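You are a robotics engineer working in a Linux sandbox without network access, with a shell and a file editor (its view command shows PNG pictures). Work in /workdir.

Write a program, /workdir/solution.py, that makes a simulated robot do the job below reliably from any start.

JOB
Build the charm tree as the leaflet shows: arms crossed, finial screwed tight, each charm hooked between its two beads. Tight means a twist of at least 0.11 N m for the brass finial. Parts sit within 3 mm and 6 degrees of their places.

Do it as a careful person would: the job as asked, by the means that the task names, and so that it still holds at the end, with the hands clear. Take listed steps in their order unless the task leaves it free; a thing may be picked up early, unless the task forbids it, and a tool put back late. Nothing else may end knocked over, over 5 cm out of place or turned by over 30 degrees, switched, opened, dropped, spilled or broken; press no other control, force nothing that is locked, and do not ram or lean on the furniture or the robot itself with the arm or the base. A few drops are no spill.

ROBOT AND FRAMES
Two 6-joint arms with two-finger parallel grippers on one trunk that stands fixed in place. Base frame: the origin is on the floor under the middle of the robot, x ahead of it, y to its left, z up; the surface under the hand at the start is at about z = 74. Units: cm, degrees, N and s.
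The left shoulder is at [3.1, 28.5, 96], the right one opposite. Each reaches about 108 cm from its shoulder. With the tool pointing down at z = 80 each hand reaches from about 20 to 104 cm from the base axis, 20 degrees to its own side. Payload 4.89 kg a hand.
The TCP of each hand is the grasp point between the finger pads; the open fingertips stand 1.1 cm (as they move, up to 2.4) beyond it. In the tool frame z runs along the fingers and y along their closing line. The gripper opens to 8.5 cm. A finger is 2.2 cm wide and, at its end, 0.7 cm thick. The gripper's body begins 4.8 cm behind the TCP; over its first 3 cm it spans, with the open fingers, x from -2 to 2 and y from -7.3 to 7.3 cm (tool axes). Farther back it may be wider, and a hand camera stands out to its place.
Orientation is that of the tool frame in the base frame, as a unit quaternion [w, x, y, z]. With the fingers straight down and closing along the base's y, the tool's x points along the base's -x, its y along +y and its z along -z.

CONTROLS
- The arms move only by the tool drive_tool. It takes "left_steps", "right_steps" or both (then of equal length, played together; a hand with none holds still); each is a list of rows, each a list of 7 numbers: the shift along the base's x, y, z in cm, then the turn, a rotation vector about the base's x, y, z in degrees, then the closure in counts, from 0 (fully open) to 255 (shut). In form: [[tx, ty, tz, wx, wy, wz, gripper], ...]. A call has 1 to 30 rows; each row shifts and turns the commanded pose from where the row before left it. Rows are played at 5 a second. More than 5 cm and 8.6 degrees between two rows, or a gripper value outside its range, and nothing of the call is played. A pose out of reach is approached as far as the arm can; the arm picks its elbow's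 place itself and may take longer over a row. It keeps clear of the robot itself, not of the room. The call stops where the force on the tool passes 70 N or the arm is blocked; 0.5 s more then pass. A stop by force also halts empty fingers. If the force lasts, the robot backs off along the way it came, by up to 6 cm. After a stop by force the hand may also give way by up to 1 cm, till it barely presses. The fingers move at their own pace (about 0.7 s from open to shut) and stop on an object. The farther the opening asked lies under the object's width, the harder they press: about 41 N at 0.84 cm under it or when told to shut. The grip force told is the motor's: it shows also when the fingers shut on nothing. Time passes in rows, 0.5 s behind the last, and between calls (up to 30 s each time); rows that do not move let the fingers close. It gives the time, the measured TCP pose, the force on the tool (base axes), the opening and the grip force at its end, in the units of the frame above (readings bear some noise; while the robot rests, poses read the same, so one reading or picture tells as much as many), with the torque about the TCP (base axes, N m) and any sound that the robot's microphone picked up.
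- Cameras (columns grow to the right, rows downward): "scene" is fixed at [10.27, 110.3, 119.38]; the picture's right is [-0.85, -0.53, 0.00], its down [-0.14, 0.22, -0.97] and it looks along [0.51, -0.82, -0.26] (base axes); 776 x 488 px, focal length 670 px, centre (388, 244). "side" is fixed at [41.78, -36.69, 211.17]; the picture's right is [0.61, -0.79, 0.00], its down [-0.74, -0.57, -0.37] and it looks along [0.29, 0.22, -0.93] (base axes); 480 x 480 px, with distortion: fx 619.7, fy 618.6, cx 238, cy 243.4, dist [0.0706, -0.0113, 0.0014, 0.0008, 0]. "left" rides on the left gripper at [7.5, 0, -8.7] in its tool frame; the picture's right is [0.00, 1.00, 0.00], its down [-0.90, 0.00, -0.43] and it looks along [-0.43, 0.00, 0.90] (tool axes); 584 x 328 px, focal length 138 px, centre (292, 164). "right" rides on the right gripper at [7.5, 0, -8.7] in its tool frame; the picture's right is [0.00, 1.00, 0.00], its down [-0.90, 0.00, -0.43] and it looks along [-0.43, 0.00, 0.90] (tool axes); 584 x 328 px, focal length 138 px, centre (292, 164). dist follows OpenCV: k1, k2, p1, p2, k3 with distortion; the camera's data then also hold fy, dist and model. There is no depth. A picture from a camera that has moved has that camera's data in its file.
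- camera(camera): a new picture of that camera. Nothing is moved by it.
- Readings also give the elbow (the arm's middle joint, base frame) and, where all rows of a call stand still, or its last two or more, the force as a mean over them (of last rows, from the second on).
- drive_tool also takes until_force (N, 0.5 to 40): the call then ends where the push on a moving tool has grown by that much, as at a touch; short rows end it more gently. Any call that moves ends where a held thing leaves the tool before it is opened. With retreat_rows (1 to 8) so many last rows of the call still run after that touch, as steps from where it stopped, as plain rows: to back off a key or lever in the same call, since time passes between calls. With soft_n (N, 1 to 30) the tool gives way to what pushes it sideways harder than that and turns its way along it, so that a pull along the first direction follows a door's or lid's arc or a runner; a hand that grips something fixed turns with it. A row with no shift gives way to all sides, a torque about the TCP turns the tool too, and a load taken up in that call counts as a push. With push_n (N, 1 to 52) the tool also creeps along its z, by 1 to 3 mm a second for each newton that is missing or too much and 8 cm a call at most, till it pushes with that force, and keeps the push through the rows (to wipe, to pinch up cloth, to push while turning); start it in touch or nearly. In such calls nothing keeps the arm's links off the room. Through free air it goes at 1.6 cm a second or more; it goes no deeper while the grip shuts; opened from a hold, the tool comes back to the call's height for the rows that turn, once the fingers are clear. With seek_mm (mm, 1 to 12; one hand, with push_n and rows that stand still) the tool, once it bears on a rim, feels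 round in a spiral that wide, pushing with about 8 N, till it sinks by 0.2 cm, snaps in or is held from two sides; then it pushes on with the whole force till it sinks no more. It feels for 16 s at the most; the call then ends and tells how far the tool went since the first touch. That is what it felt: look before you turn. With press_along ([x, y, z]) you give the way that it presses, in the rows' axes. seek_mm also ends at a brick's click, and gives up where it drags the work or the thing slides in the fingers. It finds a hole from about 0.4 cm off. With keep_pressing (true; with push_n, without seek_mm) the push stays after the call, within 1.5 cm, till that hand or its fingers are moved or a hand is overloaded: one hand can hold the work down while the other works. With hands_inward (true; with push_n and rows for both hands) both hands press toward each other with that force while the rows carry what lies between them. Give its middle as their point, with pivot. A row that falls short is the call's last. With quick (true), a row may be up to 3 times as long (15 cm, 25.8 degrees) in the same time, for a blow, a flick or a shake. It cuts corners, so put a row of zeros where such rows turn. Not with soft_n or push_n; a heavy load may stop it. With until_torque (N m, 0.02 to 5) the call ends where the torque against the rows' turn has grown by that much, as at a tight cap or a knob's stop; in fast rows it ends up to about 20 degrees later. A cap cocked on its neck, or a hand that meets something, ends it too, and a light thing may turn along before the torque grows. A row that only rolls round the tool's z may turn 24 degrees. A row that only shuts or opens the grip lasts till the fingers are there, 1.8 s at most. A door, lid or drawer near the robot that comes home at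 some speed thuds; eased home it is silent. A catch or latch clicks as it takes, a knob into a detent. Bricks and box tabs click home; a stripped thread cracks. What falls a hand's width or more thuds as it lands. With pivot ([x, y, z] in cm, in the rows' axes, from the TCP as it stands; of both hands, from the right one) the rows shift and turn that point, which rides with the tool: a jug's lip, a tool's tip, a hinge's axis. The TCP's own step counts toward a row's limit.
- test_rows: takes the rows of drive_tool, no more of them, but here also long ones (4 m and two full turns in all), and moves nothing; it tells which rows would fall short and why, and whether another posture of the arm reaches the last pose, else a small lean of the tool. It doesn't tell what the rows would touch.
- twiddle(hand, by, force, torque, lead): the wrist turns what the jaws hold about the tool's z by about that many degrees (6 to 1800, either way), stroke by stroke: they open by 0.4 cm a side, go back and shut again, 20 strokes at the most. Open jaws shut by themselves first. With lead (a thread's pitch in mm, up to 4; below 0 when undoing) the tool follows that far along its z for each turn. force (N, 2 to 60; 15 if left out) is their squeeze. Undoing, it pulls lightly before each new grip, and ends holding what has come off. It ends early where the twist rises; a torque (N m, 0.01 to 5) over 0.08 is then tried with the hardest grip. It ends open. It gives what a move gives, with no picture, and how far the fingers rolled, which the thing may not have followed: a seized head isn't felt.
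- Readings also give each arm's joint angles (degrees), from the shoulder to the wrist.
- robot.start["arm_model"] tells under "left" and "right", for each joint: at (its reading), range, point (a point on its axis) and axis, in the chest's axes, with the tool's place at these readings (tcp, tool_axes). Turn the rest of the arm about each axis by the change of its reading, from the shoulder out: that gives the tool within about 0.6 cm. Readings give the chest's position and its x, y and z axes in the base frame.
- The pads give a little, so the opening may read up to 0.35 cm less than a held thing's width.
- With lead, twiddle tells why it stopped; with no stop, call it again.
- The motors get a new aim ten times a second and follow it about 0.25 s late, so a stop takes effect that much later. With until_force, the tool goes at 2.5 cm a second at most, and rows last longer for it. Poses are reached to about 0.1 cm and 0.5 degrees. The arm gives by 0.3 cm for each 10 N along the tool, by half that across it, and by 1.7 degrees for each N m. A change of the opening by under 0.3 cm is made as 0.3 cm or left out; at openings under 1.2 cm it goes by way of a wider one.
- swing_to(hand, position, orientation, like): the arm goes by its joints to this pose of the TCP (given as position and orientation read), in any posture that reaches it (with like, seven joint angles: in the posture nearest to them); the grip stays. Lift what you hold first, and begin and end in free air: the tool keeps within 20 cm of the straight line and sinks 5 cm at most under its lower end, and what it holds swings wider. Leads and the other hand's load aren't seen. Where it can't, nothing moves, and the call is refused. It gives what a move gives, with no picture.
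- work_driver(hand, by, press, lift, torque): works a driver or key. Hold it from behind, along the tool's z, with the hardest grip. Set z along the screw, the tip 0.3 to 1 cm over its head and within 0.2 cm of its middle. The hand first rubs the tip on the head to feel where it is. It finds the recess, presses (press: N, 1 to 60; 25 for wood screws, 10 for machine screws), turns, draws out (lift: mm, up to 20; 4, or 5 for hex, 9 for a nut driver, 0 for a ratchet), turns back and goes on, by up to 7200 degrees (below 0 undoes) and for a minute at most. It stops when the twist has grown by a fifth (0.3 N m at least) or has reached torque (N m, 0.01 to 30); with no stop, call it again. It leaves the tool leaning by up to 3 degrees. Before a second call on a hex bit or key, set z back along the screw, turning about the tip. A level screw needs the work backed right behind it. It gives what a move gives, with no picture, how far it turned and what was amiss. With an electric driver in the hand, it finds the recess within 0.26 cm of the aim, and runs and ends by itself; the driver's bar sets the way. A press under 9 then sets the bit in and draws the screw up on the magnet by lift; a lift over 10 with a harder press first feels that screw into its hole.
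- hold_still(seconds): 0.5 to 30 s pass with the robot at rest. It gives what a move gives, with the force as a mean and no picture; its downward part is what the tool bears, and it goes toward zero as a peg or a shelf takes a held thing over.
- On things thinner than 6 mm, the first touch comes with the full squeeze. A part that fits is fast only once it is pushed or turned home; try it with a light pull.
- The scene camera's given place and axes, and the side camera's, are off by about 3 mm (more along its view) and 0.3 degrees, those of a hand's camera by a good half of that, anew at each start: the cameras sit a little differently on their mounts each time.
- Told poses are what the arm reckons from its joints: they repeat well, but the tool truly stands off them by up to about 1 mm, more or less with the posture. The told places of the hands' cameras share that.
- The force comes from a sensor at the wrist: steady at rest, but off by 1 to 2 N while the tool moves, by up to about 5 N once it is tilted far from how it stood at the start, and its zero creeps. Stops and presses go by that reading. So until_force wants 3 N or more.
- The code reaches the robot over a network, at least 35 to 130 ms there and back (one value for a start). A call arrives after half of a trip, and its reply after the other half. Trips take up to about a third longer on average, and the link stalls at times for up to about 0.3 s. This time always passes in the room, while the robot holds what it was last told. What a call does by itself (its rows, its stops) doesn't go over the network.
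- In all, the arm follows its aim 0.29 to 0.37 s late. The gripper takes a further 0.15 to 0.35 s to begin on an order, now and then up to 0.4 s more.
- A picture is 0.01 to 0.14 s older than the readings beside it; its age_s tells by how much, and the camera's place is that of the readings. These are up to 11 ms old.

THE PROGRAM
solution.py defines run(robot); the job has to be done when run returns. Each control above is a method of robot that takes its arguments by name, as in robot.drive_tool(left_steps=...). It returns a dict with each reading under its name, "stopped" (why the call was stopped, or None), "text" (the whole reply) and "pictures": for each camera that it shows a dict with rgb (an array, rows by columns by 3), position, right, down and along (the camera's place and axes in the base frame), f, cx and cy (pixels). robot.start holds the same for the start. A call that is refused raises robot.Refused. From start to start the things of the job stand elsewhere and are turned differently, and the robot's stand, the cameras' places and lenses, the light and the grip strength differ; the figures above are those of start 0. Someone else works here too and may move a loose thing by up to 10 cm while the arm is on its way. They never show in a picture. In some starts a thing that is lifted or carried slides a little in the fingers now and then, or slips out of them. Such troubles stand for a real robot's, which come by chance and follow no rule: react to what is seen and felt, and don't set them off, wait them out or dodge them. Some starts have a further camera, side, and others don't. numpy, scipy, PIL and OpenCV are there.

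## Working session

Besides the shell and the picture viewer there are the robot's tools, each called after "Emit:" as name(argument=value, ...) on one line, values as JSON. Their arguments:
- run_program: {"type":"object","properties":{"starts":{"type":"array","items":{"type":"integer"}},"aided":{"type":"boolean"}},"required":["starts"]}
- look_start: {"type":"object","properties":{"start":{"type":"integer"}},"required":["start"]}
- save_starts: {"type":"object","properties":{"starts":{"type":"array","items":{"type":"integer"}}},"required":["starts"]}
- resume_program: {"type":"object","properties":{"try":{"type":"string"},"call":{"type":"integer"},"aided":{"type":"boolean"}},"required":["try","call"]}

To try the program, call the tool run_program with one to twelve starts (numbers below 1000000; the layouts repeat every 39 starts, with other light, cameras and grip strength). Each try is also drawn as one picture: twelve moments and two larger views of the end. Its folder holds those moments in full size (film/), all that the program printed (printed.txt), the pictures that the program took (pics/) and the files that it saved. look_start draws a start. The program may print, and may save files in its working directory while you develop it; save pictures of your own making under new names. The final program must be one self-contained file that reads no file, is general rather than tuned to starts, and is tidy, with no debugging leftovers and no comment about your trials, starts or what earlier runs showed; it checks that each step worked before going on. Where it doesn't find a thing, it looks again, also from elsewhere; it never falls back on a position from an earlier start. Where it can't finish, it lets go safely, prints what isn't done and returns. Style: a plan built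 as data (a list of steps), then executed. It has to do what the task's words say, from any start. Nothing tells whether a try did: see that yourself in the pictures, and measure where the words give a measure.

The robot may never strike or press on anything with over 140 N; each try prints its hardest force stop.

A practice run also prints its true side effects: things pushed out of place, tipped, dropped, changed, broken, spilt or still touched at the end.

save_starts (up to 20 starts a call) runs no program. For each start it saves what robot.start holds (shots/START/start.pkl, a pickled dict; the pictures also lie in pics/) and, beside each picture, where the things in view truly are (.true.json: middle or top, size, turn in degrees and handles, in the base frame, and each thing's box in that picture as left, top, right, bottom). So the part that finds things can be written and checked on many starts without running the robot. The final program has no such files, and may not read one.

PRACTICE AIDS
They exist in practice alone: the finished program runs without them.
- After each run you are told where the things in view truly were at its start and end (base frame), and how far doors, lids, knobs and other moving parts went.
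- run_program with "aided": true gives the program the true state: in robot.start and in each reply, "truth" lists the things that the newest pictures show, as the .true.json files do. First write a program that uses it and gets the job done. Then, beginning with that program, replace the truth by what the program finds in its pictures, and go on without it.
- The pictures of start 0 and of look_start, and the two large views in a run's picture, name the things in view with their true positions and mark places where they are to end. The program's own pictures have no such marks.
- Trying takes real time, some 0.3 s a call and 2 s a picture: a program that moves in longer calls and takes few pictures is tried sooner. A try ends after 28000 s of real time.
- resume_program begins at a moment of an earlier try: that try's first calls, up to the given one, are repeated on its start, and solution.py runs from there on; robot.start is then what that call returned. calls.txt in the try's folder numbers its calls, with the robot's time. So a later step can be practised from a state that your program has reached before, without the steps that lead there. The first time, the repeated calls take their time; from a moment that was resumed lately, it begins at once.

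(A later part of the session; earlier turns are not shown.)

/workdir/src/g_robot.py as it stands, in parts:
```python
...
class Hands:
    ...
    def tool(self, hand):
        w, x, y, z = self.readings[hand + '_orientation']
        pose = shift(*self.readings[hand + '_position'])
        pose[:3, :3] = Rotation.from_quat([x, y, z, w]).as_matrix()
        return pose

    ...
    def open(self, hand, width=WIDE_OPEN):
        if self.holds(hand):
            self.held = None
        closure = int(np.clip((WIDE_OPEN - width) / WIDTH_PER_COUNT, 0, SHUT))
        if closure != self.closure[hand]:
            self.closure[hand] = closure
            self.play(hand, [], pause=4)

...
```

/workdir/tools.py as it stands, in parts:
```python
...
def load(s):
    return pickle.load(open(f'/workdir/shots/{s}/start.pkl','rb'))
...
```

Emit:
run_program(starts=[196,204,205,211,212,213,214,215,217,218,220,221], aided=true)

```text
start 196: the program ran to its end; ended at 1001 s after 343 calls; force stops 0; side effects: none; picture: runs/021_start196/film.png
truly, at the start (base frame, cm): round black foot middle [88.4, -7.7, 75.8], turned 42.0 degrees; red mast middle [107.4, 11.3, 85.8], turned -97.0 degrees; beaded arm middle [69.7, 17.1, 74.7], turned -83.0 degrees; beaded arm middle [84.0, 19.5, 74.7], turned -99.0 degrees; red spacer middle [93.5, 13.0, 76.0], turned -145.0 degrees; yellow pouch charm middle [89.0, -26.4, 79.9], turned -100.0 degrees; yellow pouch charm middle [80.8, -33.2, 79.9], turned -100.0 degrees; red ball charm middle [75.2, -24.1, 79.9], turned -100.0 degrees; red ball charm middle [95.9, -27.6, 79.9], turned -100.0 degrees; green pouch charm middle [87.7, -34.3, 79.9], turned -100.0 degrees; green pouch charm middle [82.1, -25.3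, 79.9], turned -100.0 degrees; blue ball charm middle [73.9, -32.0, 79.9], turned -100.0 degrees; blue ball charm middle [94.6, -35.5, 79.9], turned -100.0 degrees; brass finial middle [96.2, 19.1, 75.7], turned 74.0 degrees
truly, at the end (base frame, cm): round black foot middle [73.0, -7.5, 75.8], turned 45.0 degrees; red mast middle [73.0, -7.4, 86.8], turned -135.0 degrees; beaded arm middle [73.0, -7.4, 96.2], turned -135.0 degrees; beaded arm middle [73.0, -7.4, 90.8], turned -45.0 degrees; red spacer middle [73.0, -7.4, 93.5], turned -174.0 degrees; yellow pouch charm middle [77.1, -11.4, 85.9], turned 45.0 degrees; yellow pouch charm middle [69.1, -3.4, 85.9], turned 45.0 degrees; red ball charm middle [65.2, 0.5, 85.9], turned 46.0 degrees; red ball charm middle [81.2, -15.3, 85.9], turned 46.0 degrees; green pouch charm middle [69.1, -11.5, 91.3], turned -45.0 degrees; green pouch charm middle [77.0, -3.6, 91.3], turned -45.0 degrees; blue ball charm middle [65.0, -15.2, 91.3], turned -45.0 degrees; blue ball charm middle [81.0, 0.3, 91.3], turned -46.0 degrees; brass finial middle [73.0, -7.4, 98.6], turned 8.0 degrees
foot: the foot has slipped out
The charm tree is built.

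start 204: the program ran to its end; ended at 1051 s after 397 calls; force stops 0; side effects: none; picture: runs/021_start204/film.png
truly, at the start (base frame, cm): round black foot middle [90.9, 10.8, 75.8], turned -7.0 degrees; red mast middle [93.3, 29.4, 85.8], turned -119.0 degrees; beaded arm middle [74.5, 32.1, 74.7], turned -92.0 degrees; beaded arm middle [83.2, 37.2, 74.7], turned -84.0 degrees; red spacer middle [73.6, 8.5, 76.0], turned -49.0 degrees; yellow pouch charm middle [84.0, -6.9, 79.9], turned -97.0 degrees; yellow pouch charm middle [76.0, -13.9, 79.9], turned -97.0 degrees; red ball charm middle [70.1, -5.1, 79.9], turned -97.0 degrees; red ball charm middle [90.9, -7.8, 79.9], turned -97.0 degrees; green pouch charm middle [82.9, -14.8, 79.9], turned -97.0 degrees; green pouch charm middle [77.0, -6.0, 79.9], turned -97.0 degrees; blue ball charm middle [69.1, -13.0, 79.9], turned -97.0 degrees; blue ball charm middle [89.9, -15.7, 79.9], turned -97.0 degrees; brass finial middle [104.4, 45.0, 75.7], turned -107.0 degrees; charm block middle [80.0, -10.4, 75.5], turned -97.0 degrees
truly, at the end (base frame, cm): round black foot middle [83.8, 11.9, 75.8], turned 0.0 degrees; red mast middle [83.8, 11.9, 86.8], turned -89.0 degrees; beaded arm middle [83.8, 11.9, 96.2], turned -180.0 degrees; beaded arm middle [83.8, 11.9, 90.8], turned -89.0 degrees; red spacer middle [83.8, 11.9, 93.5], turned -50.0 degrees; yellow pouch charm middle [83.7, 6.0, 85.9], turned 1.0 degrees; yellow pouch charm middle [83.8, 17.3, 85.9], turned 0.0 degrees; red ball charm middle [83.8, 22.9, 85.9], turned 0.0 degrees; red ball charm middle [83.8, 0.7, 85.9], turned 1.0 degrees; green pouch charm middle [78.0, 11.9, 91.3], turned -86.0 degrees;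 green pouch charm middle [89.4, 11.8, 91.3], turned -89.0 degrees; blue ball charm middle [94.8, 11.9, 91.3], turned -86.0 degrees; blue ball charm middle [72.7, 11.8, 91.3], turned -91.0 degrees; brass finial middle [83.8, 11.9, 98.6], turned 133.0 degrees
second blue charm: the blue charm has slipped out
The charm tree is built.

start 205: the program ran to its end; ended at 938 s after 348 calls; force stops 0; side effects: none; picture: runs/021_start205/film.png
truly, at the start (base frame, cm): round black foot middle [86.2, -1.8, 75.8], turned 123.0 degrees; red mast middle [103.6, 7.3, 85.8], turned -87.0 degrees; beaded arm middle [75.8, 24.2, 74.7], turned -86.0 degrees; beaded arm middle [81.9, 26.4, 74.7], turned -93.0 degrees; red spacer middle [95.7, 35.7, 76.0], turned 35.0 degrees; yellow pouch charm middle [90.1, -22.9, 79.9], turned -73.0 degrees; yellow pouch charm middle [85.7, -32.6, 79.9], turned -73.0 degrees; red ball charm middle [76.7, -27.0, 79.9], turned -73.0 degrees; red ball charm middle [96.8, -20.8, 79.9], turned -73.0 degrees; green pouch charm middle [92.4, -30.5, 79.9], turned -73.0 degrees; green pouch charm middle [83.4, -24.9, 79.9], turned -73.0 degrees; blue ball charm middle [79.0, -34.6, 79.9], turned -73.0 degrees; blue ball charm middle [99.1, -28.5, 79.9], turned -73.0 degrees; brass finial middle [96.2, 24.3, 75.7], turned -72.0 degrees; charm block middle [87.9, -27.7, 75.5], turned -73.0 degrees
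truly, at the end (base frame, cm): round black foot middle [77.8, -5.9, 75.8], turned 90.0 degrees; red mast middle [77.8, -5.9, 86.8], turned -90.0 degrees; beaded arm middle [77.8, -5.9, 96.2], turned 179.0 degrees; beaded arm middle [77.8, -5.9, 90.8], turned -90.0 degrees; red spacer middle [77.8, -5.9, 93.5], turned -28.0 degrees; yellow pouch charm middle [77.7, -11.6, 85.9], turned 0.0 degrees; yellow pouch charm middle [77.9, -0.3, 85.9], turned 0.0 degrees; red ball charm middle [78.1, 5.2, 85.9], turned 0.0 degrees; red ball charm middle [77.8, -17.1, 85.9], turned 0.0 degrees; green pouch charm middle [83.3, -6.1, 91.3], turned -90.0 degrees; green pouch charm middle [72.1, -6.0, 91.3], turned -91.0 degrees; blue ball charm middle [66.5, -5.8, 91.3], turned -90.0 degrees; blue ball charm middle [88.8, -5.9, 91.3], turned -90.0 degrees; brass finial middle [77.8, -5.9, 98.6], turned -147.0 degrees
finial: the finial has slipped out
The charm tree is built.

start 211: the program ran to its end; ended at 852 s after 313 calls; force stops 0; side effects: none; picture: runs/021_start211/film.png
truly, at the start (base frame, cm): round black foot middle [69.8, -1.1, 75.8], turned 99.0 degrees; red mast middle [85.5, 18.6, 85.8], turned -82.0 degrees; beaded arm middle [65.2, 26.1, 74.7], turned -97.0 degrees; beaded arm middle [74.7, 28.1, 74.7], turned -84.0 degrees; red spacer middle [93.2, 38.7, 76.0], turned -175.0 degrees; yellow pouch charm middle [79.6, -19.0, 79.9], turned -87.0 degrees; yellow pouch charm middle [73.1, -27.4, 79.9], turned -87.0 degrees; red ball charm middle [65.6, -19.9, 79.9], turned -87.0 degrees; red ball charm middle [86.6, -18.6, 79.9], turned -87.0 degrees; green pouch charm middle [80.0, -27.0, 79.9], turned -87.0 degrees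; green pouch charm middle [72.6, -19.5, 79.9], turned -87.0 degrees; blue ball charm middle [66.1, -27.9, 79.9], turned -87.0 degrees; blue ball charm middle [87.0, -26.6, 79.9], turned -87.0 degrees; brass finial middle [81.3, 31.0, 75.7], turned -35.0 degrees; charm block middle [76.3, -23.2, 75.5], turned -87.0 degrees; mast block middle [85.5, 18.6, 75.3], turned -82.0 degrees
truly, at the end (base frame, cm): round black foot middle [72.4, -1.5, 75.8], turned 135.0 degrees; red mast middle [72.5, -1.5, 86.8], turned -135.0 degrees; beaded arm middle [72.5, -1.6, 96.2], turned -135.0 degrees; beaded arm middle [72.5, -1.5, 90.8], turned -45.0 degrees; red spacer middle [72.5, -1.6, 93.5], turned 152.0 degrees; yellow pouch charm middle [76.6, -5.4, 85.9], turned 45.0 degrees; yellow pouch charm middle [68.6, 2.6, 85.9], turned 45.0 degrees; red ball charm middle [64.7, 6.4, 85.9], turned 45.0 degrees; red ball charm middle [80.6, -9.4, 85.9], turned 45.0 degrees; green pouch charm middle [76.6, 2.3, 91.3], turned -45.0 degrees; green pouch charm middle [68.6, -5.6, 91.3], turned -45.0 degrees; blue ball charm middle [64.5, -9.6, 91.3], turned -46.0 degrees; blue ball charm middle [80.6, 6.2, 91.3], turned -45.0 degrees; brass finial middle [72.5, -1.5, 98.6], turned -104.0 degrees
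The charm tree is built.

start 212: the program ran to its end; ended at 858 s after 314 calls; force stops 0; side effects: none; picture: runs/021_start212/film.png
truly, at the start (base frame, cm): round black foot middle [74.2, -1.6, 75.8], turned 145.0 degrees; red mast middle [100.2, 24.8, 85.8], turned -71.0 degrees; beaded arm middle [68.3, 26.1, 74.7], turned -95.0 degrees; beaded arm middle [76.8, 24.7, 74.7], turned -98.0 degrees; red spacer middle [88.3, 29.4, 76.0], turned 50.0 degrees; yellow pouch charm middle [81.6, -19.8, 79.9], turned -97.0 degrees; yellow pouch charm middle [73.7, -26.9, 79.9], turned -97.0 degrees; red ball charm middle [67.7, -18.1, 79.9], turned -97.0 degrees; red ball charm middle [88.5, -20.6, 79.9], turned -97.0 degrees; green pouch charm middle [80.6, -27.7, 79.9], turned -97.0 degrees; green pouch charm middle [74.6, -18.9, 79.9], turned -97.0 degrees; blue ball charm middle [66.7, -26.1, 79.9], turned -97.0 degrees; blue ball charm middle [87.6, -28.5, 79.9], turned -97.0 degrees; brass finial middle [86.9, 21.7, 75.7], turned -74.0 degrees; charm block middle [77.6, -23.3, 75.5], turned -97.0 degrees; mast block middle [100.2, 24.8, 75.3], turned -71.0 degrees
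truly, at the end (base frame, cm): round black foot middle [67.9, -0.1, 75.8], turned 135.0 degrees; red mast middle [67.9, 0.0, 86.8], turned -135.0 degrees; beaded arm middle [67.8, -0.1, 96.2], turned -135.0 degrees; beaded arm middle [67.9, -0.1, 90.8], turned -45.0 degrees; red spacer middle [67.9, -0.1, 93.5], turned 22.0 degrees; yellow pouch charm middle [71.8, -4.2, 85.9], turned 45.0 degrees; yellow pouch charm middle [64.0, 4.0, 85.9], turned 45.0 degrees; red ball charm middle [60.2, 7.9, 85.9], turned 45.0 degrees; red ball charm middle [75.7, -8.2, 85.9], turned 45.0 degrees; green pouch charm middle [63.9, -4.2, 91.3], turned -46.0 degrees; green pouch charm middle [71.9, 3.8, 91.3], turned -45.0 degrees; blue ball charm middle [59.8, -8.0, 91.3], turned -46.0 degrees; blue ball charm middle [75.8, 7.6, 91.3], turned -45.0 degrees; brass finial middle [67.9, 0.0, 98.6], turned -130.0 degrees
The charm tree is built.

start 213: the program ran to its end; ended at 1038 s after 381 calls; force stops 0; side effects: none; picture: runs/021_start213/film.png
truly, at the start (base frame, cm): round black foot middle [70.3, 7.6, 75.8], turned -175.0 degrees; red mast middle [97.6, 18.1, 85.8], turned -111.0 degrees; beaded arm middle [67.6, 36.9, 74.7], turned -96.0 degrees; beaded arm middle [75.2, 32.7, 74.7], turned -94.0 degrees; red spacer middle [89.9, 33.7, 76.0], turned 6.0 degrees; yellow pouch charm middle [82.4, -5.7, 79.9], turned -94.0 degrees; yellow pouch charm middle [74.9, -13.3, 79.9], turned -94.0 degrees; red ball charm middle [68.4, -4.8, 79.9], turned -94.0 degrees; red ball charm middle [89.4, -6.2, 79.9], turned -94.0 degrees; green pouch charm middle [81.9, -13.7, 79.9], turned -94.0 degrees; green pouch charm middle [75.4, -5.3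, 79.9], turned -94.0 degrees; blue ball charm middle [67.9, -12.8, 79.9], turned -94.0 degrees; blue ball charm middle [88.9, -14.2, 79.9], turned -94.0 degrees; brass finial middle [96.9, 41.4, 75.7], turned -73.0 degrees; charm block middle [78.6, -9.5, 75.5], turned -94.0 degrees; leaflet middle [109.4, -23.4, 87.3], turned -101.0 degrees
truly, at the end (base frame, cm): round black foot middle [67.8, 13.6, 75.8], turned -135.0 degrees; red mast middle [67.8, 13.6, 86.8], turned -134.0 degrees; beaded arm middle [67.8, 13.5, 96.2], turned -134.0 degrees; beaded arm middle [67.8, 13.5, 90.8], turned -44.0 degrees; red spacer middle [67.8, 13.5, 93.5], turned -14.0 degrees; yellow pouch charm middle [71.9, 9.7, 85.9], turned 46.0 degrees; yellow pouch charm middle [63.8, 17.6, 85.9], turned 46.0 degrees; red ball charm middle [59.7, 21.3, 85.9], turned 46.0 degrees; red ball charm middle [75.9, 5.9, 85.9], turned 46.0 degrees; green pouch charm middle [63.8, 9.6, 91.3], turned -43.0 degrees; green pouch charm middle [71.7, 17.6, 91.3], turned -44.0 degrees; blue ball charm middle [75.6, 21.5, 91.3], turned -44.0 degrees; blue ball charm middle [60.0, 5.5, 91.3], turned -44.0 degrees; brass finial middle [67.8, 13.6, 98.6], turned -6.0 degrees
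second green charm: the green charm has slipped out
The charm tree is built.

start 214: the program ran to its end; ended at 904 s after 341 calls; force stops 0; side effects: none; picture: runs/021_start214/film.png
truly, at the start (base frame, cm): round black foot middle [72.6, 9.8, 75.8], turned 84.0 degrees; red mast middle [99.5, 24.0, 85.8], turned -112.0 degrees; beaded arm middle [80.4, 32.8, 74.7], turned -91.0 degrees; beaded arm middle [74.5, 36.8, 74.7], turned -91.0 degrees; red spacer middle [101.8, 39.8, 76.0], turned -1.0 degrees; yellow pouch charm middle [81.1, -7.1, 79.9], turned -97.0 degrees; yellow pouch charm middle [73.2, -14.2, 79.9], turned -97.0 degrees; red ball charm middle [67.2, -5.3, 79.9], turned -97.0 degrees; red ball charm middle [88.1, -8.0, 79.9], turned -97.0 degrees; green pouch charm middle [80.1, -15.1, 79.9], turned -97.0 degrees; green pouch charm middle [74.2, -6.2, 79.9], turned -97.0 degrees; blue ball charm middle [66.2, -13.3, 79.9], turned -97.0 degrees; blue ball charm middle [87.1, -16.0, 79.9], turned -97.0 degrees; brass finial middle [90.0, 31.4, 75.7], turned -68.0 degrees; charm block middle [77.1, -10.7, 75.5], turned -97.0 degrees
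truly, at the end (base frame, cm): round black foot middle [67.9, 13.4, 75.8], turned 45.0 degrees; red mast middle [67.9, 13.4, 86.8], turned -135.0 degrees; beaded arm middle [67.9, 13.4, 90.8], turned -45.0 degrees; beaded arm middle [68.0, 13.4, 96.2], turned -135.0 degrees; red spacer middle [68.0, 13.5, 93.5], turned -165.0 degrees; yellow pouch charm middle [71.8, 9.3, 85.9], turned 45.0 degrees; yellow pouch charm middle [63.9, 17.2, 85.9], turned 45.0 degrees; red ball charm middle [60.1, 21.4, 85.9], turned 45.0 degrees; red ball charm middle [75.8, 5.4, 85.9], turned 45.0 degrees; green pouch charm middle [63.9, 9.5, 91.3], turned -45.0 degrees; green pouch charm middle [72.1, 17.4, 91.3], turned -45.0 degrees; blue ball charm middle [75.9, 21.3, 91.3], turned -45.0 degrees; blue ball charm middle [60.0, 5.4, 91.3], turned -45.0 degrees; brass finial middle [67.9, 13.4, 98.6], turned -120.0 degrees
The charm tree is built.

start 215: the program ran to its end; ended at 942 s after 335 calls; force stops 0; side effects: none; picture: runs/021_start215/film.png
truly, at the start (base frame, cm): round black foot middle [81.4, -1.8, 75.8], turned 36.0 degrees; red mast middle [91.4, 15.5, 85.8], turned -98.0 degrees; beaded arm middle [67.9, 30.5, 74.7], turned 87.0 degrees; beaded arm middle [75.2, 28.1, 74.7], turned -101.0 degrees; red spacer middle [95.0, 35.8, 76.0], turned 19.0 degrees; yellow pouch charm middle [83.2, -24.7, 79.9], turned -106.0 degrees; yellow pouch charm middle [74.3, -30.5, 79.9], turned -106.0 degrees; red ball charm middle [69.7, -20.9, 79.9], turned -106.0 degrees; red ball charm middle [89.9, -26.6, 79.9], turned -106.0 degrees; green pouch charm middle [81.0, -32.4, 79.9], turned -106.0 degrees; green pouch charm middle [76.5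, -22.8, 79.9], turned -106.0 degrees; blue ball charm middle [67.6, -28.6, 79.9], turned -106.0 degrees; blue ball charm middle [87.8, -34.3, 79.9], turned -106.0 degrees; brass finial middle [89.1, 26.9, 75.7], turned -75.0 degrees; charm block middle [78.7, -27.6, 75.5], turned -106.0 degrees; mast block middle [91.4, 15.5, 75.3], turned -98.0 degrees
truly, at the end (base frame, cm): round black foot middle [67.9, -4.4, 75.8], turned 45.0 degrees; red mast middle [67.9, -4.4, 86.8], turned -135.0 degrees; beaded arm middle [67.9, -4.3, 96.2], turned 44.0 degrees; beaded arm middle [67.9, -4.3, 90.8], turned -45.0 degrees; red spacer middle [67.9, -4.3, 93.5], turned -12.0 degrees; yellow pouch charm middle [72.0, -8.3, 85.9], turned 45.0 degrees; yellow pouch charm middle [64.0, -0.4, 85.9], turned 44.0 degrees; red ball charm middle [60.2, 3.7, 85.9], turned 45.0 degrees; red ball charm middle [75.7, -12.4, 85.9], turned 44.0 degrees; green pouch charm middle [64.0, -8.4, 91.3], turned -46.0 degrees; green pouch charm middle [72.0, -0.6, 91.3], turned -45.0 degrees; blue ball charm middle [60.0, -12.4, 91.3], turned -45.0 degrees; blue ball charm middle [76.0, 3.4, 91.3], turned -45.0 degrees; brass finial middle [67.9, -4.4, 98.6], turned -143.0 degrees
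foot: the foot is not where it should be
The charm tree is built.

start 217: the program ran to its end; ended at 846 s after 317 calls; force stops 0; side effects: none; picture: runs/021_start217/film.png
truly, at the start (base frame, cm): round black foot middle [80.2, -0.1, 75.8], turned -2.0 degrees; red mast middle [94.4, 22.6, 85.8], turned -66.0 degrees; beaded arm middle [64.9, 26.0, 74.7], turned -82.0 degrees; beaded arm middle [74.8, 31.5, 74.7], turned -83.0 degrees; red spacer middle [86.2, 20.7, 76.0], turned 48.0 degrees; yellow pouch charm middle [81.3, -18.9, 79.9], turned -108.0 degrees; yellow pouch charm middle [72.1, -24.3, 79.9], turned -108.0 degrees; red ball charm middle [68.0, -14.5, 79.9], turned -108.0 degrees; red ball charm middle [88.0, -21.1, 79.9], turned -108.0 degrees; green pouch charm middle [78.8, -26.5, 79.9], turned -108.0 degrees; green pouch charm middle [74.7, -16.7, 79.9], turned -108.0 degrees; blue ball charm middle [65.5, -22.1, 79.9], turned -108.0 degrees; blue ball charm middle [85.4, -28.7, 79.9], turned -108.0 degrees; brass finial middle [94.5, 36.0, 75.7], turned -142.0 degrees; charm block middle [76.7, -21.6, 75.5], turned -108.0 degrees; mast block middle [94.4, 22.6, 75.3], turned -66.0 degrees
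truly, at the end (base frame, cm): round black foot middle [72.4, 0.0, 75.8], turned -45.0 degrees; red mast middle [72.4, 0.0, 86.8], turned -135.0 degrees; beaded arm middle [72.4, 0.0, 96.2], turned -136.0 degrees; beaded arm middle [72.4, 0.0, 90.8], turned -45.0 degrees; red spacer middle [72.4, 0.0, 93.5], turned 34.0 degrees; yellow pouch charm middle [76.3, -4.2, 85.9], turned 44.0 degrees; yellow pouch charm middle [68.5, 3.8, 85.9], turned 44.0 degrees; red ball charm middle [64.7, 8.1, 85.9], turned 45.0 degrees; red ball charm middle [80.2, -8.2, 85.9], turned 45.0 degrees; green pouch charm middle [68.3, -3.8, 91.3], turned -46.0 degrees; green pouch charm middle [76.4, 3.8, 91.3], turned -46.0 degrees; blue ball charm middle [80.5, 7.7, 91.3], turned -46.0 degrees; blue ball charm middle [64.3, -7.7, 91.3], turned -46.0 degrees; brass finial middle [72.4, 0.0, 98.6], turned 150.0 degrees
The charm tree is built.

start 218: the program ran to its end; ended at 953 s after 354 calls; force stops 0; side effects: none; picture: runs/021_start218/film.png
truly, at the start (base frame, cm): round black foot middle [77.8, 10.5, 75.8], turned 54.0 degrees; red mast middle [98.4, 29.2, 85.8], turned -91.0 degrees; beaded arm middle [81.6, 47.2, 74.7], turned -95.0 degrees; beaded arm middle [71.5, 35.1, 74.7], turned -106.0 degrees; red spacer middle [89.2, 30.8, 76.0], turned 24.0 degrees; yellow pouch charm middle [84.7, -10.5, 79.9], turned -98.0 degrees; yellow pouch charm middle [76.7, -17.4, 79.9], turned -98.0 degrees; red ball charm middle [70.8, -8.6, 79.9], turned -98.0 degrees; red ball charm middle [91.6, -11.4, 79.9], turned -98.0 degrees; green pouch charm middle [83.6, -18.4, 79.9], turned -98.0 degrees; green pouch charm middle [77.8, -9.5, 79.9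], turned -98.0 degrees; blue ball charm middle [69.7, -16.5, 79.9], turned -98.0 degrees; blue ball charm middle [90.5, -19.4, 79.9], turned -98.0 degrees; brass finial middle [102.8, 39.7, 75.7], turned -123.0 degrees; charm block middle [80.7, -14.0, 75.5], turned -98.0 degrees
truly, at the end (base frame, cm): round black foot middle [72.5, 6.1, 75.8], turned 46.0 degrees; red mast middle [72.5, 6.1, 86.8], turned -133.0 degrees; beaded arm middle [72.5, 6.1, 96.2], turned -134.0 degrees; beaded arm middle [72.5, 6.1, 90.8], turned -44.0 degrees; red spacer middle [72.5, 6.1, 93.5], turned 11.0 degrees; yellow pouch charm middle [76.4, 2.1, 85.9], turned 46.0 degrees; yellow pouch charm middle [68.4, 9.8, 85.9], turned 46.0 degrees; red ball charm middle [64.4, 13.7, 85.9], turned 46.0 degrees; red ball charm middle [80.4, -1.8, 85.9], turned 46.0 degrees; green pouch charm middle [68.6, 2.0, 91.3], turned -44.0 degrees; green pouch charm middle [76.4, 9.9, 91.3], turned -44.0 degrees; blue ball charm middle [80.2, 13.9, 91.3], turned -44.0 degrees; blue ball charm middle [64.5, -1.9, 91.3], turned -45.0 degrees; brass finial middle [72.5, 6.1, 98.6], turned 96.0 degrees
upper arm: the arm is not where it should be
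The charm tree is built.

start 220: the program ran to its end; ended at 821 s after 309 calls; force stops 0; side effects: none; picture: runs/021_start220/film.png
truly, at the start (base frame, cm): round black foot middle [77.1, 3.7, 75.8], turned -77.0 degrees; red mast middle [103.7, 23.4, 85.8], turned -62.0 degrees; beaded arm middle [65.6, 35.1, 74.7], turned -102.0 degrees; beaded arm middle [77.2, 26.6, 74.7], turned -113.0 degrees; red spacer middle [89.5, 10.8, 76.0], turned -125.0 degrees; yellow pouch charm middle [81.9, -15.2, 79.9], turned -81.0 degrees; yellow pouch charm middle [76.2, -24.2, 79.9], turned -81.0 degrees; red ball charm middle [68.1, -17.3, 79.9], turned -81.0 degrees; red ball charm middle [88.8, -14.1, 79.9], turned -81.0 degrees; green pouch charm middle [83.1, -23.1, 79.9], turned -81.0 degrees; green pouch charm middle [75.0, -16.3, 79.9], turned -81.0 degrees; blue ball charm middle [69.3, -25.2, 79.9], turned -81.0 degrees; blue ball charm middle [90.0, -22.1, 79.9], turned -81.0 degrees; brass finial middle [87.8, 40.7, 75.7], turned -88.0 degrees; charm block middle [79.1, -19.7, 75.5], turned -81.0 degrees
truly, at the end (base frame, cm): round black foot middle [72.5, 1.5, 75.8], turned -45.0 degrees; red mast middle [72.5, 1.5, 86.8], turned -135.0 degrees; beaded arm middle [72.5, 1.4, 96.2], turned -136.0 degrees; beaded arm middle [72.5, 1.5, 90.8], turned -45.0 degrees; red spacer middle [72.5, 1.4, 93.5], turned -140.0 degrees; yellow pouch charm middle [76.5, -2.6, 85.9], turned 45.0 degrees; yellow pouch charm middle [68.5, 5.5, 85.9], turned 45.0 degrees; red ball charm middle [64.7, 9.5, 85.9], turned 45.0 degrees; red ball charm middle [80.6, -6.4, 85.9], turned 45.0 degrees; green pouch charm middle [76.6, 5.3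, 91.3], turned -46.0 degrees; green pouch charm middle [68.5, -2.6, 91.3], turned -45.0 degrees; blue ball charm middle [64.4, -6.3, 91.3], turned -46.0 degrees; blue ball charm middle [80.5, 9.0, 91.3], turned -46.0 degrees; brass finial middle [72.5, 1.5, 98.6], turned -144.0 degrees
The charm tree is built.

start 221: the program ran to its end; ended at 880 s after 314 calls; force stops 0; side effects: none; picture: runs/021_start221/film.png
truly, at the start (base frame, cm): round black foot middle [84.6, -9.0, 75.8], turned -39.0 degrees; red mast middle [100.1, 14.8, 85.8], turned -89.0 degrees; beaded arm middle [68.2, 15.2, 74.7], turned -93.0 degrees; beaded arm middle [86.0, 23.5, 74.7], turned -90.0 degrees; red spacer middle [78.1, 15.4, 76.0], turned 10.0 degrees; yellow pouch charm middle [79.5, -23.9, 79.9], turned -91.0 degrees; yellow pouch charm middle [72.4, -31.8, 79.9], turned -91.0 degrees; red ball charm middle [65.5, -23.7, 79.9], turned -91.0 degrees; red ball charm middle [86.5, -24.0, 79.9], turned -91.0 degrees; green pouch charm middle [79.4, -31.9, 79.9], turned -91.0 degrees; green pouch charm middle [72.5, -23.8, 79.9], turned -91.0 degrees; blue ball charm middle [65.4, -31.7, 79.9], turned -91.0 degrees; blue ball charm middle [86.4, -32.0, 79.9], turned -91.0 degrees; brass finial middle [95.6, 28.0, 75.7], turned -83.0 degrees; charm block middle [76.0, -27.9, 75.5], turned -91.0 degrees
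truly, at the end (base frame, cm): round black foot middle [75.4, -6.0, 75.8], turned -45.0 degrees; red mast middle [75.4, -6.1, 86.8], turned -136.0 degrees; beaded arm middle [75.5, -6.1, 90.8], turned -46.0 degrees; beaded arm middle [75.4, -6.0, 96.2], turned -136.0 degrees; red spacer middle [75.4, -6.0, 93.5], turned -6.0 degrees; yellow pouch charm middle [79.5, -10.0, 85.9], turned 44.0 degrees; yellow pouch charm middle [71.6, -1.9, 85.9], turned 44.0 degrees; red ball charm middle [67.7, 2.1, 85.9], turned 45.0 degrees; red ball charm middle [83.3, -14.0, 85.9], turned 44.0 degrees; green pouch charm middle [79.6, -2.3, 91.3], turned -46.0 degrees; green pouch charm middle [71.4, -9.9, 91.3], turned -46.0 degrees; blue ball charm middle [67.5, -13.9, 91.3], turned -46.0 degrees; blue ball charm middle [83.5, 1.7, 91.3], turned -46.0 degrees; brass finial middle [75.4, -6.1, 98.6], turned -164.0 degrees
The charm tree is built.
```

```bash
cd /workdir; ls runs/021_start204 | grep -v "^v[0-9]" ; cat > t_end.py <<'E'
# end state of each aided try, from the last truth seen per thing
import sys,glob,pickle,numpy as np
for d in sorted(sum([glob.glob(f'runs/{r}_*') for r in sys.argv[1:]],[])):
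    for f in sorted(glob.glob(d+'/v*.pkl'))[::-1]:
        T=pickle.load(open(f,'rb'))['truth'] or []
        if sum('charm' in t['name'] and 'block' not in t['name'] for t in T)==8 and sum('arm'==t['name'][-3:] and 'charm' not in t['name'] for t in T)==2: break
    arms=sorted([t for t in T if t['name']=='beaded arm'],key=lambda t:t['centre'][2]); out=[]
    for col,a,g in (('yellow',0,5.6),('red ball',0,11.2),('green',1,5.6),('blue',1,11.2)):
        for t in T:
            if t['name'].startswith(col):
                y=np.radians(arms[a]['yaw']); v=np.subtract(t['centre'],arms[a]['centre'])
                out.append((abs(v[0]*np.cos(y)+v[1]*np.sin(y))-g,-v[0]*np.sin(y)+v[1]*np.cos(y),(t['yaw']-arms[a]['yaw'])%180-90,t.get('tilt',0)))
    o=np.array(out); print(d[5:],f[-8:],'along',o[:,0].round(2),'across %.2f yaw %.0f tilt %.0f'%tuple(abs(o[:,1:]).max(0)))
E
python3 t_end.py 021 019 018; grep -c " OK " v/sim_[ab].txt; grep -v "flips 0.*]  *$" v/sim_[ab].txt
```

```text
calls.txt
film
film.png
log.txt
pics
printed.txt
solution.py
018_start117 v112.pkl along [-0.1  0.   0.   0.   0.1 -0.1  0.   0.1] across 0.20 yaw 1 tilt 3
018_start120 v100.pkl along [ 0.07 -0.    0.05  0.12  0.05 -0.    0.12 -0.09] across 0.23 yaw 0 tilt 3
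018_start121 v099.pkl along [ 0.06  0.13  0.19  0.12 -0.01 -0.09 -0.1  -0.1 ] across 0.18 yaw 0 tilt 3
018_start125 v099.pkl along [ 0.13  0.06  0.11 -0.1  -0.08  0.13 -0.03  0.11] across 0.21 yaw 1 tilt 2
018_start132 v111.pkl along [-0.1  0.1 -0.2  0.   0.   0.1  0.   0. ] across 0.20 yaw 1 tilt 3
018_start138 v099.pkl along [ 0.   0.1  0.  -0.1 -0.  -0.   0.  -0.1] across 0.20 yaw 1 tilt 3
018_start141 v048.pkl along [46.53 52.83 37.93 42.37 50.99 42.5  44.44 45.97] across 15.39 yaw 86 tilt 0
018_start145 v105.pkl along [ 0.06  0.28  0.19  0.05 -0.    0.05 -0.09  0.11] across 0.25 yaw 1 tilt 3
018_start146 v107.pkl along [-0.15 -0.01 -0.1   0.04 -0.09  0.14  0.05  0.05] across 0.26 yaw 1 tilt 2
018_start147 v107.pkl along [-0.01 -0.01  0.11  0.04 -0.08 -0.01 -0.1  -0.17] across 0.21 yaw 1 tilt 2
018_start148 v099.pkl along [-0.09  0.13  0.04 -0.1   0.2  -0.08  0.04 -0.1 ] across 0.27 yaw 1 tilt 2
018_start149 v111.pkl along [ 0.06  0.2  -0.17  0.18 -0.01  0.13 -0.02  0.04] across 0.35 yaw 1 tilt 3
019_start141 v112.pkl along [ 0.13 -0.01  0.19 -0.02 -0.16  0.06 -0.03 -0.03] across 0.14 yaw 1 tilt 2
019_start158 v113.pkl along [-0.01 -0.08  0.11 -0.03 -0.08 -0.15 -0.02 -0.09] across 0.28 yaw 0 tilt 3
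019_start161 v099.pkl along [ 0.06  0.06  0.04 -0.1  -0.01  0.06  0.05  0.04] across 0.18 yaw 0 tilt 3
019_start162 v099.pkl along [ 0.1 -0.1 -0.1 -0.1  0.  -0.1  0.  -0.2] across 0.20 yaw 1 tilt 3
019_start163 v099.pkl along [ 0.13 -0.01  0.04 -0.03  0.2  -0.01 -0.1   0.11] across 0.21 yaw 0 tilt 3
019_start167 v099.pkl along [-0.01  0.06  0.11  0.04  0.06 -0.01 -0.03  0.04] across 0.28 yaw 0 tilt 3
019_start168 v099.pkl along [ 0.13 -0.09 -0.17  0.11 -0.01  0.06 -0.03 -0.1 ] across 0.21 yaw 1 tilt 2
019_start169 v099.pkl along [-0.08  0.06  0.04  0.04  0.13 -0.08 -0.03 -0.1 ] across 0.21 yaw 1 tilt 2
019_start170 v101.pkl along [-0.16  0.2   0.33 -0.24  0.13 -0.08  0.12 -0.09] across 0.17 yaw 1 tilt 3
019_start189 v137.pkl along [ 0.1  0.   0.  -0.1  0.1 -0.1  0.   0. ] across 0.20 yaw 0 tilt 2
019_start190 v112.pkl along [ 0.06 -0.08 -0.03 -0.1   0.06  0.06 -0.1   0.18] across 0.21 yaw 1 tilt 3
021_start196 v108.pkl along [ 0.13 -0.01 -0.1   0.18  0.06 -0.08 -0.03 -0.1 ] across 0.21 yaw 1 tilt 3
021_start204 v128.pkl along [ 0.3 -0.2 -0.2 -0.   0.2  0.  -0.2 -0.1] across 0.20 yaw 4 tilt 2
021_start205 v111.pkl along [ 0.1  0.  -0.1  0.  -0.1  0.1  0.1 -0.2] across 0.30 yaw 1 tilt 2
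021_start211 v099.pkl along [ 0.06  0.06 -0.1   0.11  0.06 -0.01  0.11  0.04] across 0.21 yaw 1 tilt 3
021_start212 v099.pkl along [ 0.06  0.06 -0.1   0.04  0.06  0.06  0.04 -0.1 ] across 0.21 yaw 1 tilt 3
021_start213 v118.pkl along [-0.01  0.13  0.04 -0.09 -0.02  0.06 -0.03 -0.03] across 0.17 yaw 1 tilt 2
021_start214 v099.pkl along [ 0.06 -0.08 -0.03  0.04  0.06  0.13 -0.03  0.11] across 0.14 yaw 0 tilt 2
021_start215 v107.pkl along [ 0.13 -0.08 -0.1   0.04  0.05 -0.08  0.11 -0.02] across 0.34 yaw 1 tilt 3
021_start217 v099.pkl along [ 0.13 -0.16 -0.03  0.11 -0.01 -0.08 -0.02 -0.02] across 0.28 yaw 1 tilt 3
021_start218 v113.pkl along [-0.02 -0.08 -0.09 -0.03  0.06 -0.16 -0.24  0.11] across 0.20 yaw 1 tilt 2
021_start220 v099.pkl along [ 0.13  0.06 -0.03  0.11  0.06  0.06 -0.02 -0.17] across 0.14 yaw 1 tilt 2
021_start221 v099.pkl along [-0.02  0.13  0.12 -0.1  -0.01 -0.01 -0.03 -0.02] across 0.26 yaw 1 tilt 3
v/sim_a.txt:15
v/sim_b.txt:16
```

```bash
cd /workdir; sed -n '/== STEP first yellow/,/== STEP first red/p' runs/021_start204/log.txt | cut -c14-200; sed -n '/== STEP first red/,/== STEP second red/p' runs/019_start170/log.txt | cut -c14-200
```

```text
= STEP first yellow charm real 1066
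 choose ['yellow charm', 'yellow charm'] {} left cost 2.4 lean 0 tilt 10 1.2s
ook v046 left take-new (74.9 -13.8 91.9) tilt 10
 locate 1 moved (0.03 0.08 0.00) yellow charm err (0.19 0.07 -0.02) yaw -0.5 lean 0.0/0 match 0.57
ook v047 left take-new (76.0 -13.8 86.0) tilt 10
 locate 1 moved (-0.05 -0.04 0.00) yellow charm err (0.14 0.04 -0.02) yaw -0.5 lean 0.0/0 match 0.53
ook v048 left take-new (75.9 -13.8 86.0) tilt 10
 seen (0.00 0.01 0.06 0.04 -0.24 0.00) match 0.45 yellow charm err (0.14 0.04 -0.02) yaw -0.5 lean 0.0/0
ook v049 left take-new (75.9 -13.8 89.2) tilt 10
 seen (0.00 0.00 0.00 0.00 0.00 0.00) match 0.55 yellow charm err (0.16 0.04 -0.01) yaw -0.7 lean 0.3/0
 gauge (0.00 0.00 0.00) turn 0.0 before yellow charm err (0.16 0.04 -0.01) yaw -0.7 lean 0.3/0 after yellow charm err (0.16 0.04 -0.01) yaw -0.7 lean 0.3/0
 took yellow charm left 1.89 F (-0.4 0.3 -0.3)
 choose ['yellow charm'] {} left cost 2.0 lean 0 tilt 10 1.4s
ook v050 left build_in-hang (79.8 17.3 94.6) tilt 10
 seen (0.01 -0.05 0.07 0.15 0.48 -0.04) match 0.31 yellow charm err (0.02 0.16 -0.00) yaw -0.2 lean 0.1/0
 gauge (0.07 -0.04 -0.07) turn 0.5 before yellow charm err (0.02 0.16 -0.00) yaw -0.2 lean 0.1/0 after yellow charm err (0.08 0.12 -0.07) yaw -0.2 lean 0.6/0
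 locate 6 moved (-0.02 -0.04 -0.03) arm err (0.09 0.04 -0.03) yaw -0.3 lean 0.2/0 match 0.53
 locate 1 moved (-0.02 0.00 0.01) arm err (0.07 0.04 -0.02) yaw 0.2 lean 0.4/0 match 0.55
 fitted True (0.01 -0.03 0.11) F (0.4 0.4 0.6)
ook v051 left build_in-hang (83.7 16.0 98.1) tilt 11
 locate 1 moved (0.00 0.00 0.00) yellow charm err (0.06 0.27 0.04) yaw 0.2 lean 0.4/0 match -1.00
= STEP second yellow charm real 1120
 choose ['yellow charm'] {} right cost 3.6 lean 0 tilt 30 0.4s
ook v052 right take-new (80.4 -6.3 91.3) tilt 30
 locate 1 moved (-0.02 -0.13 0.00) yellow charm err (0.16 -0.03 -0.02) yaw -0.4 lean 0.0/0 match 0.41
ook v053 right take-new (83.3 -6.8 86.1) tilt 30
 locate 1 moved (-0.05 0.08 0.00) yellow charm err (0.12 0.05 -0.02) yaw -0.4 lean 0.0/0 match 0.29
ook v054 right take-new (83.3 -6.8 86.1) tilt 30
 seen (0.04 0.01 0.06 0.05 0.08 -0.04) match 0.30 yellow charm err (0.12 0.05 -0.02) yaw -0.4 lean 0.0/0
ook v055 right take-new (83.3 -6.8 89.3) tilt 30
 seen (0.00 0.00 0.00 0.00 0.00 0.00) match 0.43 yellow charm err (0.19 -0.03 -0.03) yaw -0.7 lean 0.2/0
 gauge (0.00 0.00 0.00) turn 0.0 before yellow charm err (0.19 -0.03 -0.03) yaw -0.7 lean 0.2/0 after yellow charm err (0.19 -0.03 -0.03) yaw -0.7 lean 0.2/0
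 took yellow charm right 1.89 F (-0.2 -0.4 -0.9)
 choose ['yellow charm'] {} right cost 1.4 lean 0 tilt 30 0.8s
ook v056 right build_in-hang (80.0 5.5 94.5) tilt 30
 seen (0.04 -0.02 0.06 0.08 0.81 -0.03) match 0.46 yellow charm err (-0.04 0.22 -0.03) yaw -0.6 lean 0.2/0
 gauge (0.03 -0.08 -0.08) turn 0.8 before yellow charm err (-0.04 0.22 -0.03) yaw -0.6 lean 0.2/0 after yellow charm err (-0.01 0.15 -0.11) yaw -0.6 lean 0.7/0
 locate 7 moved (-0.06 -0.08 -0.01) arm err (0.01 -0.04 -0.03) yaw 0.2 lean 0.3/0 match 0.56
 locate 1 moved (-0.02 0.02 0.01) arm err (-0.01 -0.01 -0.02) yaw 0.3 lean 0.3/0 match 0.55
 fitted True (0.05 -0.05 0.06) F (1.3 -0.8 -0.1)
ook v057 right build_in-hang (84.0 2.2 97.5) tilt 31
 locate 1 moved (-0.18 -0.16 -0.07) yellow charm err (-0.05 0.15 -0.11) yaw 0.3 lean 0.3/2 match 0.36
= STEP first red charm real 1173
= STEP first red charm real 1049
 choose ['red charm', 'red charm'] {} left cost 1.6 lean 0 tilt 0 1.6s
ook v060 left take-new (69.1 -8.2 91.8) tilt 0
 locate 1 moved (0.00 0.04 0.00) red charm err (0.09 0.03 -0.02) yaw 0.2 lean 0.0/0 match 0.60
ook v061 left take-new (69.1 -8.2 85.8) tilt 0
 locate 1 moved (-0.07 -0.03 0.00) red charm err (0.01 0.01 -0.02) yaw 0.2 lean 0.0/0 match 0.49
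ook v062 left take-new (69.1 -8.2 85.8) tilt 0
 seen (-0.00 0.00 0.17 -0.06 -0.44 0.01) match 0.38 red charm err (0.01 0.01 -0.02) yaw 0.2 lean 0.0/0
ook v063 left take-new (69.0 -8.2 89.0) tilt 0
 seen (0.00 0.00 0.00 0.00 0.00 0.00) match 0.45 red charm err (0.07 0.02 -0.05) yaw 0.3 lean 0.0/0
 gauge (0.00 0.00 0.00) turn -0.0 before red charm err (0.07 0.02 -0.05) yaw 0.3 lean 0.0/0 after red charm err (0.07 0.02 -0.05) yaw 0.3 lean 0.0/0
 took red charm left 1.89 F (-0.2 0.2 -0.7)
 choose ['red charm'] {} left cost 1.7 lean 0 tilt 0 3.2s
ook v064 left build_in-hang (84.0 12.5 94.3) tilt 1
 seen (0.00 0.00 0.16 -0.02 0.31 0.01) match 0.55 red charm err (-0.02 -0.16 -0.03) yaw -0.2 lean 0.6/1
 gauge (0.03 0.02 -0.16) turn 0.3 before red charm err (-0.02 -0.16 -0.03) yaw -0.2 lean 0.6/1 after red charm err (0.01 -0.14 -0.19) yaw -0.2 lean 0.9/1
 locate 8 moved (0.19 -0.13 0.00) arm err (0.32 0.04 -0.03) yaw -0.2 lean 0.5/0 match 0.41
 locate 1 moved (0.01 0.02 -0.00) arm err (0.32 0.06 -0.03) yaw -0.2 lean 0.4/0 match 0.40
 fitted True (-0.00 0.02 0.10) F (-0.2 0.2 0.1)
ook v065 left build_in-hang (81.3 15.4 98.0) tilt 0
 locate 1 moved (-0.08 0.15 -0.01) red charm err (0.16 -0.12 0.05) yaw -0.2 lean 0.4/2 match 0.60
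= STEP second red charm real 1100
```

```bash
cd /workdir; cat > t_along.py <<'E'
# along-the-arm errors of hung charms, signed along the tool's x
import sys,glob,pickle,re,numpy as np
rows=[]
V=lambda s:np.array(list(map(float,s.split())))
for d in sorted(sum([glob.glob(f'runs/{r}_*') for r in sys.argv[1:]],[])):
    fs=sorted(glob.glob(d+'/v*.pkl'))
    for f in fs[::-1]:
        T=pickle.load(open(f,'rb'))['truth'] or []
        if sum('charm' in t['name'] and 'block' not in t['name'] for t in T)==8 and sum(t['name']=='beaded arm' for t in T)==2: break
    arms=sorted([t for t in T if t['name']=='beaded arm'],key=lambda t:t['centre'][2])
    if len(arms)<2 or arms[0]['centre'][2]<90: continue
    for blk in open(d+'/log.txt').read().split('== STEP ')[1:]:
        if 'charm' not in blk.split('\n')[0] or 'fitted True' not in blk: continue
        pre=blk.split('fitted True')[0]; n=re.findall(r'look (v\d+) \w+ build_in',pre)[-1]
        P=pickle.load(open(f'{d}/{n}.pkl','rb')); tool=P['tool']; col=blk.split()[1]; a=arms[col in('green','blue')]
        y=np.radians(a['yaw']); u=np.array([np.cos(y),np.sin(y),0]); u*=np.sign(u@tool[:3,0])
        last=pre.split('look '+n)[1]
        g=re.search(r'before .*? err \((.*?)\).* after .*? err \((.*?)\)',last); ae=re.findall(r'arm err \((.*?)\)',last)[-1]
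        t0=re.findall(r'locate 1 moved .*? charm err \((.*?)\)',pre); n0=re.findall(r'look (v\d+) \w+ take',pre)[1]
        x0=pickle.load(open(f'{d}/{n0}.pkl','rb'))['tool'][:3,0]*(1,1,0); x0/=np.linalg.norm(x0)
        hook=(P['things'][P['held'][1]][1])[:3,3]
        c=min((t for t in T if t['name'].startswith(col) and 'charm' in t['name']),key=lambda t:np.linalg.norm((t['centre']-hook)[:2]))
        s=np.subtract(c['centre'],a['centre'])@u; gp=5.6 if col in('yellow','green') else 11.2
        rows.append((d[5:],col,P['hand'],round(float(np.degrees(np.arcsin(tool[2,0])))),np.sign(s)*gp,s-np.sign(s)*gp,V(t0[0])@x0,V(t0[1])@x0,V(g[1])@u,V(g[2])@u,V(ae)@u))
pickle.dump(rows,open('v/along.pkl','wb'))
A=np.array([r[3:] for r in rows]); names='tilt gap final take0 take1 before after arm'.split()
np.set_printoptions(precision=3,suppress=True,linewidth=160)
def show(tag,m): print('%-14s n %3d'%(tag,m.sum()),' '.join('%s %+.2f~%.2f'%(n,A[m,k].mean(),A[m,k].std()) for k,n in enumerate(names) if k>1))
show('all',np.ones(len(A),bool))
for c in('yellow','red','green','blue'): show(c,np.array([r[1]==c for r in rows]))
for h in('left','right'): show(h,np.array([r[2]==h for r in rows]))
for g in(-11.2,-5.6,5.6,11.2):
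    if (A[:,1]==g).any(): show('gap %s'%g,A[:,1]==g)
for lo,hi in((-40,-5),(-5,5),(5,40)):
    m=(A[:,0]>lo)&(A[:,0]<=hi)
    if m.any(): show('tilt %d..%d'%(lo,hi),m)
X=np.c_[A[:,6],A[:,7],np.ones(len(A))]; w=np.linalg.lstsq(X,A[:,2],rcond=None)[0]; print('final ~ after, arm, 1:',w,'resid',(A[:,2]-X@w).std())
print('|final|>0.2',(abs(A[:,2])>0.2).sum(),'>0.25',(abs(A[:,2])>0.25).sum(),'of',len(A))
E
python3 t_along.py 018 019 020 021
```

```text
all            n 304 final +0.03~0.09 take0 -0.04~0.07 take1 -0.05~0.08 before -0.04~0.08 after -0.04~0.08 arm -0.00~0.07
yellow         n  76 final +0.01~0.10 take0 -0.01~0.07 take1 -0.03~0.07 before -0.01~0.08 after -0.00~0.08 arm +0.00~0.07
red            n  76 final +0.03~0.11 take0 -0.05~0.07 take1 -0.07~0.07 before -0.04~0.09 after -0.04~0.08 arm +0.01~0.08
green          n  76 final +0.04~0.08 take0 -0.01~0.07 take1 -0.02~0.07 before -0.03~0.07 after -0.04~0.07 arm -0.00~0.06
blue           n  76 final +0.05~0.07 take0 -0.07~0.07 take1 -0.09~0.07 before -0.07~0.08 after -0.08~0.08 arm -0.03~0.06
left           n  49 final +0.03~0.13 take0 -0.05~0.09 take1 -0.05~0.09 before -0.04~0.11 after -0.04~0.11 arm +0.00~0.09
right          n 255 final +0.04~0.08 take0 -0.03~0.07 take1 -0.06~0.07 before -0.04~0.08 after -0.04~0.08 arm -0.01~0.07
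gap -11.2      n  75 final +0.05~0.08 take0 -0.07~0.07 take1 -0.09~0.08 before -0.06~0.08 after -0.06~0.08 arm -0.01~0.06
gap -5.6       n  84 final +0.00~0.09 take0 -0.01~0.07 take1 -0.03~0.07 before -0.02~0.08 after -0.01~0.07 arm -0.01~0.06
gap 5.6        n  68 final +0.05~0.09 take0 -0.02~0.07 take1 -0.03~0.07 before -0.03~0.08 after -0.03~0.08 arm +0.01~0.07
gap 11.2       n  77 final +0.04~0.10 take0 -0.05~0.07 take1 -0.07~0.06 before -0.05~0.09 after -0.06~0.08 arm -0.01~0.09
tilt -40..-5   n  73 final +0.06~0.10 take0 -0.05~0.08 take1 -0.07~0.08 before -0.05~0.10 after -0.05~0.10 arm -0.01~0.08
tilt -5..5     n 175 final +0.04~0.08 take0 -0.04~0.07 take1 -0.05~0.08 before -0.05~0.07 after -0.05~0.07 arm -0.00~0.07
tilt 5..40     n  56 final -0.02~0.09 take0 -0.01~0.06 take1 -0.04~0.06 before -0.01~0.09 after +0.00~0.08 arm -0.02~0.06
final ~ after, arm, 1: [-0.773  0.894  0.007] resid 0.06280144181847136
|final|>0.2 10 >0.25 4 of 304
```

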